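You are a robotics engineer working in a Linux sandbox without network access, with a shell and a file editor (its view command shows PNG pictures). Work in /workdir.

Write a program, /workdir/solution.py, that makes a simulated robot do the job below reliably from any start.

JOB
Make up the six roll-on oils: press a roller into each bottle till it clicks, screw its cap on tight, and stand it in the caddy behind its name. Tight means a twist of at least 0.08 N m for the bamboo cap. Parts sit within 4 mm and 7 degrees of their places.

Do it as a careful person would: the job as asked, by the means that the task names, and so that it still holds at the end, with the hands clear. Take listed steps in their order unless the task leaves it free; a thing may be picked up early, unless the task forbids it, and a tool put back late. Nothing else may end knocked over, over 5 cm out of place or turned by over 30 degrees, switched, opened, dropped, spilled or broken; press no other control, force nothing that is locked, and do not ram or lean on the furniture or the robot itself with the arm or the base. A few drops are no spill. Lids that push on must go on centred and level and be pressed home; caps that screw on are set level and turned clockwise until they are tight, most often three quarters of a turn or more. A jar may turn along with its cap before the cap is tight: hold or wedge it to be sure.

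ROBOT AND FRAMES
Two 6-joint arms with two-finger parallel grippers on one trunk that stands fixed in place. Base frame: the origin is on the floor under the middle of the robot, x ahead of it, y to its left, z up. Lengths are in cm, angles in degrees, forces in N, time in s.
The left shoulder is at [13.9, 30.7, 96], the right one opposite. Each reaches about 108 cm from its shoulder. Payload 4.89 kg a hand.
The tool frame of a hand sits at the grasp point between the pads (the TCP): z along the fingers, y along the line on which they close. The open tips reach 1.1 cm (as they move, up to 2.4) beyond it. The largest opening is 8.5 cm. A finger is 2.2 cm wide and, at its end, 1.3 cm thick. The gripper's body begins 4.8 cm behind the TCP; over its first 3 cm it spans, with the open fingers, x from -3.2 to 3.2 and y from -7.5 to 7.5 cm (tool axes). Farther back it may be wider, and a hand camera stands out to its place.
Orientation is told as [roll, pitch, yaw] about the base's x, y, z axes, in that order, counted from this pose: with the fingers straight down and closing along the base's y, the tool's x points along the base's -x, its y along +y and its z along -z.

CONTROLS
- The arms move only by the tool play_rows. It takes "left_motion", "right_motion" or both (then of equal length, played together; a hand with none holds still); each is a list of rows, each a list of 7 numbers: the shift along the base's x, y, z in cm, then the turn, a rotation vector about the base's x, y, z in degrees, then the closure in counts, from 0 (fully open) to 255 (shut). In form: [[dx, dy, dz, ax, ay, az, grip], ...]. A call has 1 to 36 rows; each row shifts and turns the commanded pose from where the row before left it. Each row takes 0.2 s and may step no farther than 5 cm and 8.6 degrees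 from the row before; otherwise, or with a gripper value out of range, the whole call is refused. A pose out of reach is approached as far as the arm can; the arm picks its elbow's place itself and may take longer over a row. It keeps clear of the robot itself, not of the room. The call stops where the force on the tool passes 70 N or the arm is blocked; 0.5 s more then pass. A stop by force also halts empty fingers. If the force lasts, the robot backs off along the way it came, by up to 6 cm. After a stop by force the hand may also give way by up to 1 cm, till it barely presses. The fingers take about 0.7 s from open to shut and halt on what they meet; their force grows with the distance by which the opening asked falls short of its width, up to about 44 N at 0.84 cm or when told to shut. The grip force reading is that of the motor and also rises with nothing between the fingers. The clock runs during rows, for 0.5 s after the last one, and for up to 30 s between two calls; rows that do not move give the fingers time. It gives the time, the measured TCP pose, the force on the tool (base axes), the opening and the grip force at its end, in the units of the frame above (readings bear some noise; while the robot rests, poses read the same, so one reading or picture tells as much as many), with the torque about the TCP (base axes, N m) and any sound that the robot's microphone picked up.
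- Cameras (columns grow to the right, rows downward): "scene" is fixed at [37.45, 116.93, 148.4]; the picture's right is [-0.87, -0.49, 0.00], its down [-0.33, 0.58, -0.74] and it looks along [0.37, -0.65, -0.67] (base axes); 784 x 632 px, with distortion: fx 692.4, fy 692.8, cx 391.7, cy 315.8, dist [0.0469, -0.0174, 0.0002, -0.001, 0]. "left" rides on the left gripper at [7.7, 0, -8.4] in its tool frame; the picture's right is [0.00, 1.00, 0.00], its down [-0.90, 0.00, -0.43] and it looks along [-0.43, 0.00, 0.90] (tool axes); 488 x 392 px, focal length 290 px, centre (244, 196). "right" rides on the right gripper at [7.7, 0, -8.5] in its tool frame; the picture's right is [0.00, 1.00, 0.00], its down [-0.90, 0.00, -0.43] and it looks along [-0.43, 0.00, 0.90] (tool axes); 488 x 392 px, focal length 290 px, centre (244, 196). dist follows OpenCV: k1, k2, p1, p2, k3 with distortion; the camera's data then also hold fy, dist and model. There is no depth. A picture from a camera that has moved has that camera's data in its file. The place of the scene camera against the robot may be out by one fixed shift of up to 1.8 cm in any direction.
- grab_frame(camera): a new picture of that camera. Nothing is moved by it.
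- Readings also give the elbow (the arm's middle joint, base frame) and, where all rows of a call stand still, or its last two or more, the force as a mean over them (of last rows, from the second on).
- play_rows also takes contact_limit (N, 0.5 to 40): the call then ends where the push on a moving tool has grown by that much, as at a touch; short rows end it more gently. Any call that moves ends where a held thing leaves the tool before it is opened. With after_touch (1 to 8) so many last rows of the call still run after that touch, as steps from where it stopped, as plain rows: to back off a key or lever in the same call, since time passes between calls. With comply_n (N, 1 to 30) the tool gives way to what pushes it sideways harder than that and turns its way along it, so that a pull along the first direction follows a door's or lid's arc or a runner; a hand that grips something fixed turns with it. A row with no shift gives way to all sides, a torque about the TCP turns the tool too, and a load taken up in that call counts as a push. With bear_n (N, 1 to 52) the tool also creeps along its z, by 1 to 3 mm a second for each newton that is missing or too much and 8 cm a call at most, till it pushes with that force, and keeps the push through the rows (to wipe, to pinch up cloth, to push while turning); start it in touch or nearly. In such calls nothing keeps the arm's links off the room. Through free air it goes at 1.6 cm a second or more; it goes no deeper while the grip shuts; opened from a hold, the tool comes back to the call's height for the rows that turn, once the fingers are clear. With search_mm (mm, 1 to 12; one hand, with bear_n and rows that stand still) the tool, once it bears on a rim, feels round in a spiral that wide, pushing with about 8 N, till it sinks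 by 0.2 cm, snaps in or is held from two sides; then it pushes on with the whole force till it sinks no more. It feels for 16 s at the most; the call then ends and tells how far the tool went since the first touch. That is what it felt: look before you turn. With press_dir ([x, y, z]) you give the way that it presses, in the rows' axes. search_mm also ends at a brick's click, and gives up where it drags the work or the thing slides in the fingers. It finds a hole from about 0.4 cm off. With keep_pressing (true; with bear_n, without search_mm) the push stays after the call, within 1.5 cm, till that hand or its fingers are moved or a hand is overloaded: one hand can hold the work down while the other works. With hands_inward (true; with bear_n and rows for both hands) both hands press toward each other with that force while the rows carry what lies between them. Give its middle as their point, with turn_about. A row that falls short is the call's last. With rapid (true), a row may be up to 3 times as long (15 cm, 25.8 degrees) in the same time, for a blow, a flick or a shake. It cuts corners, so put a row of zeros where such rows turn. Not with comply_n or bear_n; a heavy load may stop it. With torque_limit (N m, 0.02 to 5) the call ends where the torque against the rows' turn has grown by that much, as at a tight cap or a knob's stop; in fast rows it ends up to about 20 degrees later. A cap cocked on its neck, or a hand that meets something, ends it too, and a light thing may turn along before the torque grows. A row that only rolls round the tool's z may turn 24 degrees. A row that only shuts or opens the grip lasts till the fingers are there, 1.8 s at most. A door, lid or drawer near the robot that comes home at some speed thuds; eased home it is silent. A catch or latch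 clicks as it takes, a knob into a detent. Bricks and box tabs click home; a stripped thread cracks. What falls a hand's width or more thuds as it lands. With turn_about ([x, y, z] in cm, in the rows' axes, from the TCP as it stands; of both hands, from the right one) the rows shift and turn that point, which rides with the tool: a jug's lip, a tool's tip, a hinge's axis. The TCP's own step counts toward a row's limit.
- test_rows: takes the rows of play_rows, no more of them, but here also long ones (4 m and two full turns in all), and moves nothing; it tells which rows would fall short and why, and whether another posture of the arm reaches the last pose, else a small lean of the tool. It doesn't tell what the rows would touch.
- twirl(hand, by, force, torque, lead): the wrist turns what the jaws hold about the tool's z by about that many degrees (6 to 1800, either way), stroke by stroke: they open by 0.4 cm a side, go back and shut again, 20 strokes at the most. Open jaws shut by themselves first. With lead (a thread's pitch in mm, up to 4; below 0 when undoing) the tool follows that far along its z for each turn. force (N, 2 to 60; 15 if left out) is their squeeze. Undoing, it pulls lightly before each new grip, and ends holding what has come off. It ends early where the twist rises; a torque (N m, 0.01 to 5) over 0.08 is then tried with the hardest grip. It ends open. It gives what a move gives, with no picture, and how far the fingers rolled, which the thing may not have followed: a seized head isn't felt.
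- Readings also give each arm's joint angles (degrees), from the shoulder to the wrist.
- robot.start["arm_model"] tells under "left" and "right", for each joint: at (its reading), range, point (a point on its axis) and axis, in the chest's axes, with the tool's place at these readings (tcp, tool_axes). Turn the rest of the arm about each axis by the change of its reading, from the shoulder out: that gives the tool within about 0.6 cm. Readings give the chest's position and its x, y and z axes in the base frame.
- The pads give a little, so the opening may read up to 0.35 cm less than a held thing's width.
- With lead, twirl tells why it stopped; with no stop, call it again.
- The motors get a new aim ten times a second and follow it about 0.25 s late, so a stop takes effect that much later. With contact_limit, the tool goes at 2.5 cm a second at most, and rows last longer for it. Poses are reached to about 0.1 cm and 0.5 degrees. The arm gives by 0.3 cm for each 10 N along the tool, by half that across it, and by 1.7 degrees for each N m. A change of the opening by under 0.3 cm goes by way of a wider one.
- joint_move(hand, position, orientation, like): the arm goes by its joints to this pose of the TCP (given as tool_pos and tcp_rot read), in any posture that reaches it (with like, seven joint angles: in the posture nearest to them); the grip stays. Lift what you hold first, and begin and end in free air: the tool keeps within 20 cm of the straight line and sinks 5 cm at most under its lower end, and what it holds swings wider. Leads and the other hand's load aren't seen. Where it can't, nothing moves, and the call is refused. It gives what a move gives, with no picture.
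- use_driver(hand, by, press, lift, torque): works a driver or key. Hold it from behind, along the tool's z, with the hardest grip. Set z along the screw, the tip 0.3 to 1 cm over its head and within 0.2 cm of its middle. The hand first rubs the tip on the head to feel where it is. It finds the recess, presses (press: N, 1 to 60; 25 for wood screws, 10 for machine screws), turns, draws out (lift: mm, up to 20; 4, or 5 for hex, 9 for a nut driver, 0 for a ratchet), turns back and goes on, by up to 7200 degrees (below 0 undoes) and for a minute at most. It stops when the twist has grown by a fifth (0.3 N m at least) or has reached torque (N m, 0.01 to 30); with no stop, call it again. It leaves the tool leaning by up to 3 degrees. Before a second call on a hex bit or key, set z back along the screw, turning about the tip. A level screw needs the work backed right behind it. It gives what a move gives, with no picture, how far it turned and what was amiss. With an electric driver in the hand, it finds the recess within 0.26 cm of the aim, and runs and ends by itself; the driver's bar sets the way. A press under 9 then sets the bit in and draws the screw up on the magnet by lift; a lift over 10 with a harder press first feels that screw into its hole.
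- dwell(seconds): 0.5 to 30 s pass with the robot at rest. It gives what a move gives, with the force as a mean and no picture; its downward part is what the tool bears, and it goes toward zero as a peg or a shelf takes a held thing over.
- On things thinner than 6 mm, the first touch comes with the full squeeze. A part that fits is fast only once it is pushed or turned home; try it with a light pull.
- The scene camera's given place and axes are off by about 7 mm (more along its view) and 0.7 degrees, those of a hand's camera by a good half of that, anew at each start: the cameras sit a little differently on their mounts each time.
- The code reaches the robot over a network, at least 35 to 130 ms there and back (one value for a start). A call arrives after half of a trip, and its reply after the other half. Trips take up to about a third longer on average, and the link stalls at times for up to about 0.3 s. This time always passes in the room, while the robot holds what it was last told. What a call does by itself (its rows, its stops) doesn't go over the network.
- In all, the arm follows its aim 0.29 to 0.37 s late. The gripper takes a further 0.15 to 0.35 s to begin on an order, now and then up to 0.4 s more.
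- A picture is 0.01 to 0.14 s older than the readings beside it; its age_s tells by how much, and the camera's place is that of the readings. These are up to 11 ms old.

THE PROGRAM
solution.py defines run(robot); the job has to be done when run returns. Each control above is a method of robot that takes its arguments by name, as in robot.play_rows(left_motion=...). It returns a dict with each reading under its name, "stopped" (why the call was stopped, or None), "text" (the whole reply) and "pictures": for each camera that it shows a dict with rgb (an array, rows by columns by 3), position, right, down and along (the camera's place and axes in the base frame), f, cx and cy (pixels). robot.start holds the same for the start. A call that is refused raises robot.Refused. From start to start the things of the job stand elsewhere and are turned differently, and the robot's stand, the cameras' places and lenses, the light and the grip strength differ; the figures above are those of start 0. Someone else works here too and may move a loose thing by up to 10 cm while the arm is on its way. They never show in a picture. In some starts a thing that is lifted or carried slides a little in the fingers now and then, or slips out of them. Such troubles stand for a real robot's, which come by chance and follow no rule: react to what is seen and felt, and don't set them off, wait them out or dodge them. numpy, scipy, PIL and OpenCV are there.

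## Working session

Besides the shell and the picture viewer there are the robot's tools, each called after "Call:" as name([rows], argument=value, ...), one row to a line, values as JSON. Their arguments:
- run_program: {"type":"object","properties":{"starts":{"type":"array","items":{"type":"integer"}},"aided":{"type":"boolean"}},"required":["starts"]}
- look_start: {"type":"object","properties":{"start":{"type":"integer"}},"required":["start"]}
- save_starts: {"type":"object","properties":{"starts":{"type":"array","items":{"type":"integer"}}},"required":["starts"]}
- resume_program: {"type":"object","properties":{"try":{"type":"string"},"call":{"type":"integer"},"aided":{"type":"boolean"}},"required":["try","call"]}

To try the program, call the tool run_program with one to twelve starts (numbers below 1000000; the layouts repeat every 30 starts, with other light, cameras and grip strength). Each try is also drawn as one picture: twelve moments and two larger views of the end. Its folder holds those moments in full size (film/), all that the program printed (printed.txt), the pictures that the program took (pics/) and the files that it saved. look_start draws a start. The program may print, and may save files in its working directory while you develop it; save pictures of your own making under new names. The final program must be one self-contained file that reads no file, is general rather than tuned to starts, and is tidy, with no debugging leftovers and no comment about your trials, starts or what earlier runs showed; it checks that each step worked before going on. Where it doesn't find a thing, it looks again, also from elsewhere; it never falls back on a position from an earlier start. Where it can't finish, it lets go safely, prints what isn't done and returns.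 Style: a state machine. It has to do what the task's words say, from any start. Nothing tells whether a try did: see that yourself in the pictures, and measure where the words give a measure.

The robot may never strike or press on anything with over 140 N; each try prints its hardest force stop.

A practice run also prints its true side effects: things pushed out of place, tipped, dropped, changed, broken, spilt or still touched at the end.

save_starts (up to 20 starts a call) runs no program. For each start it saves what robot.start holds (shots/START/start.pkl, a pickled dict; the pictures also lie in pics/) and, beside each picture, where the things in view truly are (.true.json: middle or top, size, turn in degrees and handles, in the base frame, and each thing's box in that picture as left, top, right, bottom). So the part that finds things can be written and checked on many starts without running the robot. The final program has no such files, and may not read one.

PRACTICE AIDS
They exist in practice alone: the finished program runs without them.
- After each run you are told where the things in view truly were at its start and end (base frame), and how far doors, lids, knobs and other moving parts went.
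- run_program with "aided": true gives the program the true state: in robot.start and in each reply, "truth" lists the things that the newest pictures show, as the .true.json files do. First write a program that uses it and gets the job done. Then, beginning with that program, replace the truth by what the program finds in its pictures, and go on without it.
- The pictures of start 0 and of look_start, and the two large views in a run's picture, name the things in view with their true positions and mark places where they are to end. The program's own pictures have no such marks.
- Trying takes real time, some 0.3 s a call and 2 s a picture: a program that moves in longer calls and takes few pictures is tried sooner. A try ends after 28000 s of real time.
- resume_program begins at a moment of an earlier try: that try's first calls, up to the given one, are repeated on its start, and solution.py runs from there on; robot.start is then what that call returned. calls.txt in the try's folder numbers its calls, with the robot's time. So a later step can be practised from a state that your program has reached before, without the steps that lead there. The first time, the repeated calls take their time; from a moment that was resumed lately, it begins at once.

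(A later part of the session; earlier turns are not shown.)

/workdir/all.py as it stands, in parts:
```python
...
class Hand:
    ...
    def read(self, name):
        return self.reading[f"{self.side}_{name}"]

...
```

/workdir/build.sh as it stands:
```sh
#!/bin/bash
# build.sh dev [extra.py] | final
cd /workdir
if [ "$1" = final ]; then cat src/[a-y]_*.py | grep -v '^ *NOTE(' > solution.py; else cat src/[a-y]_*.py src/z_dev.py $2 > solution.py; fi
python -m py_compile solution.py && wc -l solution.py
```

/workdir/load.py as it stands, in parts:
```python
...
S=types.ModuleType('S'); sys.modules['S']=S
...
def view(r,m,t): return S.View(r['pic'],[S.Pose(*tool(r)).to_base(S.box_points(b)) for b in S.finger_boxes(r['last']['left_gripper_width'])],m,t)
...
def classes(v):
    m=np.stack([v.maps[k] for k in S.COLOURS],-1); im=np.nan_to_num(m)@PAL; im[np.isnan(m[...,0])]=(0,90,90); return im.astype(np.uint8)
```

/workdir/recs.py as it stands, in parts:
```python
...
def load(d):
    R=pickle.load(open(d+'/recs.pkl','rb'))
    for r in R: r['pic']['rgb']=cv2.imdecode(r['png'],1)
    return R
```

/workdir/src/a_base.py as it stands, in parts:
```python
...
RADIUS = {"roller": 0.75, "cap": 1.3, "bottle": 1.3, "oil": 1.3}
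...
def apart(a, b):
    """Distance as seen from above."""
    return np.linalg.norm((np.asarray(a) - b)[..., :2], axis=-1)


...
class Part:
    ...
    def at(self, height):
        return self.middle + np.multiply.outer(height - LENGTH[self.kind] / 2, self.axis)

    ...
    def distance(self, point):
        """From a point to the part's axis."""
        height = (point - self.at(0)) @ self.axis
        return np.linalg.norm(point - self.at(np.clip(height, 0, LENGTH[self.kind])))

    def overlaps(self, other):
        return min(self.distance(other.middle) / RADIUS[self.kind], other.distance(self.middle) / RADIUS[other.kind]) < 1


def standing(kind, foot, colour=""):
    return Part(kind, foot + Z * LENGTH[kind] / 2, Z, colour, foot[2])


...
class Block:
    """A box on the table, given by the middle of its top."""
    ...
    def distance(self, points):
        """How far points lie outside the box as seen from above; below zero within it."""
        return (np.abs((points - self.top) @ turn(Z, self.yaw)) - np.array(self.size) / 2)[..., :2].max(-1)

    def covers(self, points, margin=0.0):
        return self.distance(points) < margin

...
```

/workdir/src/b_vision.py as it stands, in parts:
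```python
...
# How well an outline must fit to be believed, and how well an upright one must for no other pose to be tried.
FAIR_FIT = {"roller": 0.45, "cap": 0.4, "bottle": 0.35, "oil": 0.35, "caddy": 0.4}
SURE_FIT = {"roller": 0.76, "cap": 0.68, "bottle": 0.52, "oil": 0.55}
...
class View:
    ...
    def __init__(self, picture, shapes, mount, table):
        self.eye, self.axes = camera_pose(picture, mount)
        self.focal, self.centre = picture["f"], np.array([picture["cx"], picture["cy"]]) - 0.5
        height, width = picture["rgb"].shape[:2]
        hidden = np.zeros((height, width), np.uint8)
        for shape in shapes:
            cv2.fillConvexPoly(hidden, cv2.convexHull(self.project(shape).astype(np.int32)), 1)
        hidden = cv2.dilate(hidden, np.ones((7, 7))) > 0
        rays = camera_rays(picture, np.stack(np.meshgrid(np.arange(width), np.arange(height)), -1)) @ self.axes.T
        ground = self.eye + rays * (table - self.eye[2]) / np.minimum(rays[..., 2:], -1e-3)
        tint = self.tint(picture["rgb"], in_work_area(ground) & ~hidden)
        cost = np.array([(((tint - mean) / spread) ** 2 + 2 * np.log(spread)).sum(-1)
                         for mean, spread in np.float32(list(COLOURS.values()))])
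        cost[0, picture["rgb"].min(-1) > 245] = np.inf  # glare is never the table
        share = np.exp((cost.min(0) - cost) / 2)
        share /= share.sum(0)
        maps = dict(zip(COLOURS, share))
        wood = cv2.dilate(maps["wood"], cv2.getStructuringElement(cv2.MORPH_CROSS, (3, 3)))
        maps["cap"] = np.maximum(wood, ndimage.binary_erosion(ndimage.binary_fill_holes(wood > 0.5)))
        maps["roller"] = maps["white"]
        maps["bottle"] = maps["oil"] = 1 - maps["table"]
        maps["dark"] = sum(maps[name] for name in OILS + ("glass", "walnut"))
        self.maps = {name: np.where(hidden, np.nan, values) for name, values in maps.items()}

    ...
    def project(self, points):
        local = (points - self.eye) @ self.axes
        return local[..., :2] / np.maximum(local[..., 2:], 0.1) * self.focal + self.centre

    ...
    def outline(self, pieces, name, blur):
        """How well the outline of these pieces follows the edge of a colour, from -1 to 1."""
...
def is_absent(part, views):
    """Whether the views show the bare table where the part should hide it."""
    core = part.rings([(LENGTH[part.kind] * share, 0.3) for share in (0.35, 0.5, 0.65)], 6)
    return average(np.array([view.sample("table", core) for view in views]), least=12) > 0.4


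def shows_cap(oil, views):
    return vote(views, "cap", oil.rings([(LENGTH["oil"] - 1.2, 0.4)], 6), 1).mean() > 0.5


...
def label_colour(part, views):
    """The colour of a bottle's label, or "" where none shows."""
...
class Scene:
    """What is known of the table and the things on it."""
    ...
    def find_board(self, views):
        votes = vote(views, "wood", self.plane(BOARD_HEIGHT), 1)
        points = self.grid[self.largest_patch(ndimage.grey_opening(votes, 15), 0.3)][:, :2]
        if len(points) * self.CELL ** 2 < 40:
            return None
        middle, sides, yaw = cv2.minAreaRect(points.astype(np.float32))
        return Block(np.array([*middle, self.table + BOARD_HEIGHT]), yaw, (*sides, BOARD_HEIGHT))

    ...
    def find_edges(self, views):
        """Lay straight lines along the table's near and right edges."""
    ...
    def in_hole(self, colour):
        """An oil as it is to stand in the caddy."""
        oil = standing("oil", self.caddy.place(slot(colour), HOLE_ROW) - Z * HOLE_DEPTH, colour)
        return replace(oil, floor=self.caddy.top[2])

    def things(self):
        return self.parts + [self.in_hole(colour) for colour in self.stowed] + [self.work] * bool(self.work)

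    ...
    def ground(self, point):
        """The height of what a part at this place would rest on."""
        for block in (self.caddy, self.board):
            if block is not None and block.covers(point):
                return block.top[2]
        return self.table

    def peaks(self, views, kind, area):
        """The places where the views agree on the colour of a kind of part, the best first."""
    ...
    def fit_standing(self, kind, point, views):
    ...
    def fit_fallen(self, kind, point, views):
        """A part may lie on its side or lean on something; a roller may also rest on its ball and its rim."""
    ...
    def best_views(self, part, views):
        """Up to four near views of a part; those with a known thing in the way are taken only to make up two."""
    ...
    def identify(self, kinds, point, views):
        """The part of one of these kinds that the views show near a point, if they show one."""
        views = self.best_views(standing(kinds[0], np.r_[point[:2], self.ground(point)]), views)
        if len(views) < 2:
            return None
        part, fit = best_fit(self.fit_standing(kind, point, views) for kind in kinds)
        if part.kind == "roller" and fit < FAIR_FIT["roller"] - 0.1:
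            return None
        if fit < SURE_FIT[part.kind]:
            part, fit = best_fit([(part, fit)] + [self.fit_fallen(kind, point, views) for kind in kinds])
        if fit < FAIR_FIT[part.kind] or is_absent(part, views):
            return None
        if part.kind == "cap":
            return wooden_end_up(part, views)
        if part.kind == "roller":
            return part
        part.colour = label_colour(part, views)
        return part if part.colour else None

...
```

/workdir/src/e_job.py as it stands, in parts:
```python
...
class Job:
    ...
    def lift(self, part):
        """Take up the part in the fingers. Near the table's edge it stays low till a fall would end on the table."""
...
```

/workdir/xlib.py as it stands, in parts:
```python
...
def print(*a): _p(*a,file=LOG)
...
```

```bash
cd /workdir && cat > an9.py <<'E'
from load import *
import pickle,sys
ims=[]
for d in ('015_start0','015_start1','015_start2','015_start3'):
    R=recs.load('runs/'+d)
    idx=[i for i,r in enumerate(R) if 'job' in r and r['tag']=='survey']
    for i in idx[1:3]:
        j=pickle.loads(R[i]['job']); rs=R[i-13:i+1]
        sc=S.Scene(); sc.table=j['table']; sc.gauged=True
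        V=[view(r,j['mount'],j['table']) for r in rs]
        sc.caddy=S.Block(**j['caddy']); sc.board=sc.find_board(V); sc.find_edges(V)
        area=S.apart(sc.grid,np.array([74,87.5,0]))<7
        pk=sc.peaks(V,'bottle',area)
        print(d,i,sc.board,pk)
        for p in pk[:2]:
            vs=sc.best_views(S.standing('bottle',np.r_[p[:2],sc.ground(p)]),V)
            a=sc.fit_standing('bottle',p,vs); b=sc.fit_fallen('bottle',p,vs)
            print('   ',len(vs),sc.ground(p),round(a[1],2),b[0].middle,b[0].axis,round(b[1],2),S.is_absent(b[0],vs),S.label_colour(b[0],vs))
        if i==idx[1]:
            row=[]
            for k in (4,5,6):
                c=V[k].project(np.array([74,87.5,75.])).astype(int); sl=np.s_[max(c[1]-60,0):max(c[1]-60,0)+120,max(c[0]-60,0):max(c[0]-60,0)+120]
                row+=[cv2.resize(x[sl],(200,200)) for x in (rs[k]['pic']['rgb'],classes(V[k]))]
            ims.append(np.hstack(row))
cv2.imwrite('v/a.png',np.vstack(ims)[...,::-1])
E
python an9.py
```

```text
015_start0 27 Block(top=array([75.12, 79.25, 75.77]), yaw=90.0, size=(13.5, 9.75, 1.8)) [[74.   87.5  75.97]]
    3 73.96832192447006 0.05 [73.8  87.6  75.27] [-1.    0.02  0.  ] 0.3 False purple
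015_start0 41 Block(top=array([75.38, 78.88, 75.77]), yaw=90.0, size=(14.25, 9.25, 1.8)) [[74.   87.5  75.97]]
    3 73.96832192447006 0.05 [73.8  87.6  75.27] [-1.  0.  0.] 0.35 False purple
015_start1 27 Block(top=array([75.38, 79.12, 75.79]), yaw=90.0, size=(13.75, 9.75, 1.8)) [[74.5  87.25 75.99]]
    3 73.98832192447006 0.05 [74.7  87.55 75.29] [1.   0.05 0.  ] 0.26 False yellow
015_start1 41 Block(top=array([75.5 , 79.12, 75.79]), yaw=90.0, size=(13.75, 9.5, 1.8)) [[74.5  87.   75.99]]
    3 73.98832192447006 0.07 [74.65 87.6  75.29] [1.   0.07 0.  ] 0.31 False yellow
015_start2 27 Block(top=array([75.25, 78.88, 75.78]), yaw=90.0, size=(13.75, 10.0, 1.8)) [[74.25 87.25 75.98]]
    3 73.97832192447007 0.05 [74.15 87.43 75.28] [-1.   -0.03  0.  ] 0.27 False yellow
015_start2 41 Block(top=array([75.5 , 78.62, 75.78]), yaw=90.0, size=(14.25, 9.5, 1.8)) [[74.   87.   75.98]]
    4 73.97832192447007 0.02 [74.12 87.45 75.28] [-1.   -0.05  0.  ] 0.34 False yellow
015_start3 27 Block(top=array([75.12, 79.  , 75.77]), yaw=90.0, size=(14.0, 9.75, 1.8)) [[74.   87.25 75.97]]
    3 73.96832192447006 0.05 [73.77 87.43 75.27] [-1.    0.03  0.  ] 0.33 False yellow
015_start3 41 Block(top=array([75.38, 78.75, 75.77]), yaw=90.0, size=(14.0, 9.25, 1.8)) [[74.   87.   75.97]]
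    3 73.96832192447006 0.04 [73.78 87.45 75.27] [-1.   -0.03  0.  ] 0.36 False yellow
```

View /workdir/v/a.png

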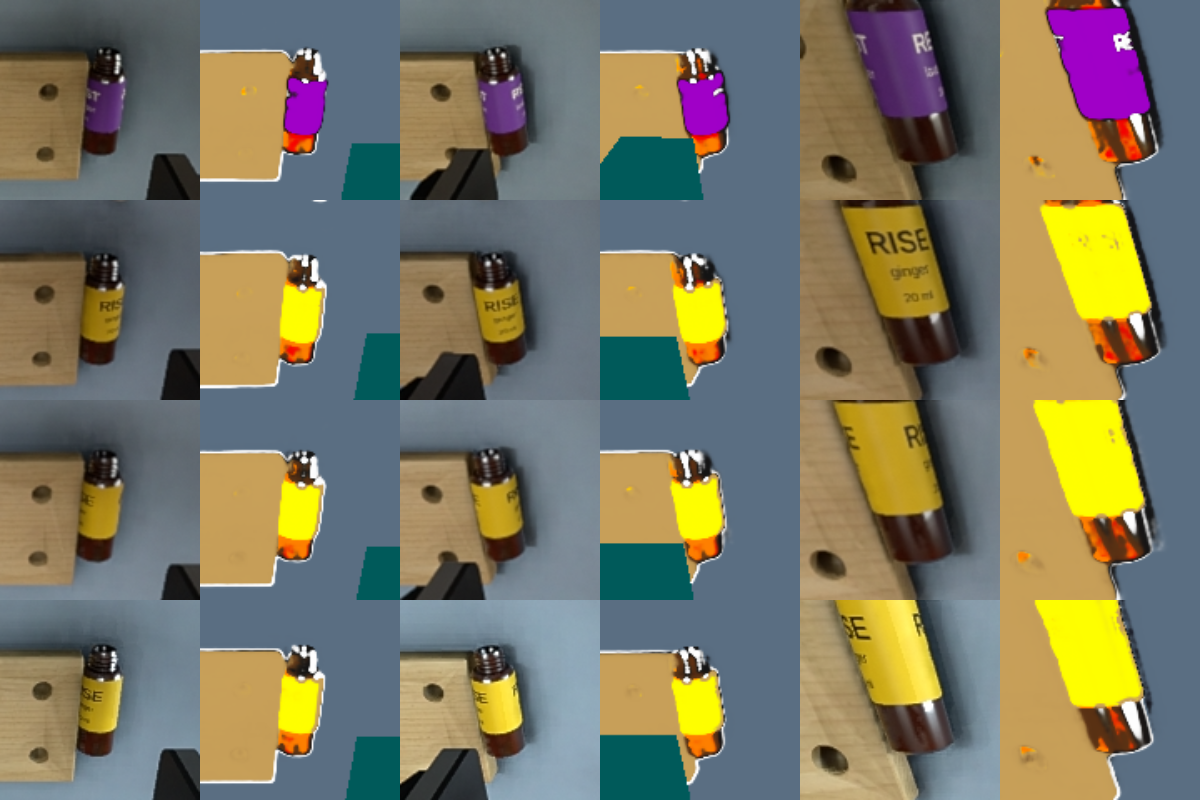

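```bash
cd /workdir && cat > an10.py <<'E'
from load import *
import pickle,sys
from multiprocessing import Pool
def variant(V,k):
    for v in V:
        v.maps['bottle']=1-v.maps['table']-(v.maps['wood'] if k else 0)
def osc(k):
    def outline_score(part, views, blur):
        pieces = part.pieces()
        outlines = [(pieces, part.kind)] + [(pieces[1:], "cap")] * (part.kind == "oil")
        if k==2 and part.kind=='oil': outlines=[(pieces[:1],'bottle'),(pieces[1:],'cap')]
        return np.mean([view.outline(*outline, blur) for view in views for outline in outlines])
    S.outline_score=outline_score
def f(d):
    R=recs.load(d); out=[]
    for i,r in enumerate(R):
        if 'job' not in r: continue
        j=pickle.loads(r['job']); n=14 if r['tag']=='survey' else 3
        rs=R[i-n+1:i+1]; T={}
        for q in rs:
            for t in q['truth']:
                if 'bottle' in t['name'] and 74<t['centre'][2]<78: T[t['name']]=t
        if n==3:
            c=np.mean([q['last']['left_tool_pos'] for q in rs],0); T={k:t for k,t in T.items() if S.apart(c,np.array(t['centre']))<5}
        if not T or (n==14 and i>13 and not any(t['tilt']>5 for t in T.values())): continue
        V=[view(q,j['mount'],j['table']) for q in rs]
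        sc=S.Scene(); sc.table=j['table']; sc.caddy=S.Block(**j['caddy'])
        for name,t in T.items():
            p=np.array(t['centre'],float); row=[]
            if n==14 and i>13 and t['tilt']<5: continue
            kind=next((q['kind'] for q in j['parts'] if q['colour']==name.split()[0]),'bottle')
            for k in (0,2):
                variant(V,k); osc(k)
                vs=sc.best_views(S.standing('bottle',np.r_[p[:2],sc.table]),V)
                fits={kd:(sc.fit_fallen if t['tilt']>5 else sc.fit_standing)(kd,p+[.3,-.2,0],vs) for kd in ('bottle','oil')}
                a=fits[kind][0]; row.append((fits[kind][1],fits['oil' if kind=='bottle' else 'bottle'][1],S.apart(a.at(3.7),p)))
            out.append((d[5:],r['tag'],name[:6],kind,t['tilt'],*np.ravel(row)))
    return out
with Pool(2) as p: O=sum(p.map(f,sorted(glob.glob('runs/015_*'))+['runs/011_start5','runs/011_start9','runs/014_start12','runs/014_start14','runs/014_start17']),[])
for o in O:
    if o[4]>5 or o[3]=='oil': print(*o[:5],np.array(o[5:]))
for tag in ('survey','inspect'):
    A=np.array([o[5:] for o in O if o[4]<5 and o[3]=='bottle' and o[1]==tag]); print(tag,len(A),'mean',A.mean(0),'min',A.min(0),'max',A.max(0))
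E
time python an10.py
```

```text
015_start0 survey red ro bottle 90 [0.37 0.08 0.16 0.37 0.15 0.16]
015_start0 survey purple bottle 90 [0.3  0.12 0.1  0.55 0.22 0.16]
015_start0 survey red ro bottle 90 [0.34 0.07 0.16 0.34 0.11 0.16]
015_start0 survey purple bottle 90 [0.35 0.14 0.13 0.52 0.19 0.1 ]
015_start0 survey red ro bottle 90 [0.36 0.07 0.18 0.36 0.13 0.18]
015_start0 survey purple bottle 90 [0.26 0.14 0.11 0.52 0.18 0.13]
015_start0 inspect red ro bottle 90 [0.39 0.08 0.1  0.38 0.13 0.1 ]
015_start0 inspect red ro bottle 90 [0.49 0.12 0.11 0.48 0.17 0.12]
015_start0 inspect red ro bottle 90 [0.53 0.14 0.16 0.53 0.19 0.16]
015_start0 survey red ro bottle 90 [0.5  0.11 0.16 0.49 0.19 0.16]
015_start0 survey purple bottle 90 [0.3  0.12 0.1  0.55 0.22 0.15]
015_start0 survey red ro bottle 90 [0.64 0.15 0.07 0.64 0.23 0.07]
015_start0 survey purple bottle 90 [0.36 0.2  0.1  0.53 0.19 0.14]
015_start0 inspect red ro bottle 90 [0.58 0.15 0.13 0.58 0.21 0.13]
015_start0 inspect red ro bottle 90 [0.56 0.14 0.25 0.56 0.21 0.25]
015_start0 inspect purple bottle 90 [0.36 0.14 0.15 0.6  0.23 0.18]
015_start0 inspect purple bottle 90 [0.59 0.17 0.26 0.57 0.22 0.26]
015_start0 inspect purple bottle 90 [0.68 0.19 0.23 0.68 0.26 0.23]
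015_start0 inspect purple bottle 90 [0.66 0.19 0.22 0.66 0.25 0.22]
015_start1 survey yellow bottle 90 [0.27 0.12 0.1  0.49 0.2  0.13]
015_start1 survey yellow bottle 90 [0.31 0.13 0.32 0.4  0.14 0.35]
015_start1 survey yellow bottle 90 [0.23 0.13 0.35 0.5  0.17 0.08]
015_start2 survey yellow bottle 90 [0.27 0.11 0.13 0.43 0.17 0.18]
015_start2 survey green  bottle 90 [0.57 0.15 0.09 0.56 0.23 0.09]
015_start2 survey yellow bottle 90 [0.34 0.12 0.17 0.37 0.15 0.39]
015_start2 survey green  bottle 90 [0.69 0.19 0.07 0.68 0.27 0.07]
015_start2 survey yellow bottle 90 [0.24 0.14 0.48 0.52 0.2  0.08]
015_start2 survey green  bottle 90 [0.56 0.15 0.11 0.55 0.24 0.11]
015_start2 inspect green  bottle 90 [0.67 0.18 0.06 0.66 0.25 0.06]
015_start3 survey yellow bottle 90 [0.33 0.12 0.18 0.49 0.2  0.16]
015_start3 survey yellow bottle 90 [0.37 0.13 0.2  0.47 0.17 0.25]
015_start3 inspect yellow bottle 90 [0.39 0.13 0.17 0.56 0.21 0.2 ]
015_start3 inspect yellow bottle 90 [0.54 0.17 0.17 0.48 0.17 0.17]
015_start3 inspect yellow bottle 90 [0.62 0.23 0.17 0.55 0.2  0.15]
011_start5 survey yellow oil 90 [0.51 0.38 0.03 0.46 0.37 0.07]
011_start5 inspect yellow oil 90 [0.64 0.43 0.03 0.59 0.44 0.07]
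011_start5 inspect yellow oil 90 [0.62 0.46 0.09 0.57 0.42 0.1 ]
011_start5 inspect yellow oil 0 [0.67 0.39 0.06 0.38 0.25 0.12]
011_start9 survey yellow oil 90 [0.59 0.43 0.01 0.51 0.38 0.04]
011_start9 inspect yellow oil 90 [0.55 0.48 0.36 0.55 0.4  0.04]
011_start9 inspect yellow oil 90 [0.62 0.43 0.05 0.55 0.43 0.04]
011_start9 inspect yellow oil 0 [0.66 0.41 0.08 0.38 0.25 0.12]
014_start12 inspect purple oil 0 [0.74 0.48 0.03 0.59 0.39 0.05]
014_start14 survey purple bottle 90 [0.53 0.1  0.15 0.53 0.2  0.15]
014_start14 survey purple bottle 90 [0.59 0.12 0.15 0.59 0.22 0.15]
014_start14 inspect purple bottle 90 [0.53 0.1  0.19 0.53 0.21 0.19]
014_start14 inspect purple bottle 90 [0.52 0.13 0.19 0.52 0.19 0.19]
014_start14 inspect purple bottle 90 [0.55 0.13 0.18 0.54 0.21 0.18]
survey 54 mean [0.65 0.16 0.08 0.63 0.24 0.09] min [0.5  0.11 0.   0.4  0.16 0.02] max [0.79 0.21 0.18 0.79 0.31 0.24]
inspect 47 mean [0.66 0.15 0.07 0.64 0.25 0.08] min [0.45 0.11 0.   0.52 0.18 0.  ] max [0.75 0.18 0.16 0.75 0.31 0.18]
real	3m43.483s
user	6m38.643s
sys	0m4.292s
```

```bash
cd /workdir && cat > ed.py <<'E'
def sub(p,*pairs):
    s=open(p).read()
    for a,b in pairs:
        assert s.count(a)==1,(p,a,s.count(a))
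        s=s.replace(a,b)
    open(p,'w').write(s)
E
python - <<'E'
from ed import sub
sub('src/b_vision.py',
('''        maps["bottle"] = maps["oil"] = 1 - maps["table"]
''','''        maps["oil"] = 1 - maps["table"]
        maps["bottle"] = maps["oil"] - maps["wood"] / 2
'''),
('"bottle": 0.35, "oil": 0.35,','"bottle": 0.26, "oil": 0.28,'),
('''        if fit < FAIR_FIT[part.kind] or is_absent(part, views):
''','''        in_caddy = self.caddy.covers(part.middle, RADIUS[part.kind] - 0.5) and part.middle[2] < self.caddy.top[2]
        if fit < FAIR_FIT[part.kind] or in_caddy or is_absent(part, views):
'''))
E
cat > an11.py <<'E'
# all recorded surveys: detected parts against truth (misses, phantoms)
from load import *
import pickle,sys
from multiprocessing import Pool
def f(d):
    R=recs.load(d); out=[]
    for i,r in enumerate(R):
        if 'job' not in r or r['tag']!='survey': continue
        j=pickle.loads(r['job']); rs=R[i-13:i+1]; T={}
        for q in rs:
            for t in q['truth']:
                if 'bottle' in t['name'] and t['centre'][2]>70: T[t['name'].split()[0]]=t
        V=[view(q,j['mount'],j['table']) for q in rs]
        sc=S.Scene(); sc.table=j['table']; sc.caddy=S.Block(**j['caddy']); sc.board=sc.find_board(V); sc.find_edges(V)
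        sc.stowed=[c for c in S.OILS if S.shows_cap(sc.in_hole(c),V)]
        # every candidate on its own, so that phantoms show even where their colour is taken
        s=''; found=set()
        for p in sc.peaks(V,'bottle',sc.inland>1.2):
            if any(t.distance(p)<S.RADIUS[t.kind]+.4 for t in sc.things()): continue
            part=sc.identify(('bottle','oil'),p,V)
            if not part or any(t.overlaps(part) for t in sc.things()): continue
            t=T.get(part.colour)
            if t and np.linalg.norm(part.at(3.7)-t['centre'])<.7 and abs(part.tilt-t['tilt'])<10: found.add(part.colour); sc.parts.append(part)
            else: s+=f" PHANTOM {part.kind} {part.colour} {part.middle} {part.tilt:.0f} {S.outline_score(part,sc.best_views(part,V),.25):.2f} taken={part.colour in found or part.colour in sc.stowed}"
        miss=set(T)-found-set(sc.stowed)
        if s or miss: out.append(f"{d[5:]} {i} miss {miss}{s}")
    return d[5:]+' ok' if not out else '\n'.join(out)
with Pool(2) as p:
    for o in p.imap(f,sum((sorted(glob.glob('runs/'+a+'*')) for a in sys.argv[1:]),[])): print(o,flush=True)
E
time python an11.py 015 014 011_start5 011_start9
```

```text
015_start0 41 miss {'red', 'orange'}
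015_start0 55 miss {'orange'}
015_start0 92 miss {'red', 'orange'}
015_start1 ok
015_start2 41 miss {'orange'}
015_start2 55 miss {'orange'}
015_start3 41 miss {'blue'}
014_start10 ok
014_start11 ok
014_start12 136 miss {'orange'}
014_start13 ok
014_start14 ok
014_start15 ok
014_start16 ok
014_start17 ok
014_start18 ok
014_start19 64 miss {'blue'}
014_start19 78 miss {'blue'}
014_start6 ok
014_start8 ok
011_start5 168 miss {'green'}
011_start5 182 miss {'green'}
011_start9 39 miss {'green'}
real	5m41.379s
user	10m35.304s
sys	0m4.211s
```

```bash
cd /workdir && echo 'MAX_MISHAPS=8' > /tmp/one.py && ./build.sh dev /tmp/one.py
```

```text
1535 solution.py
```

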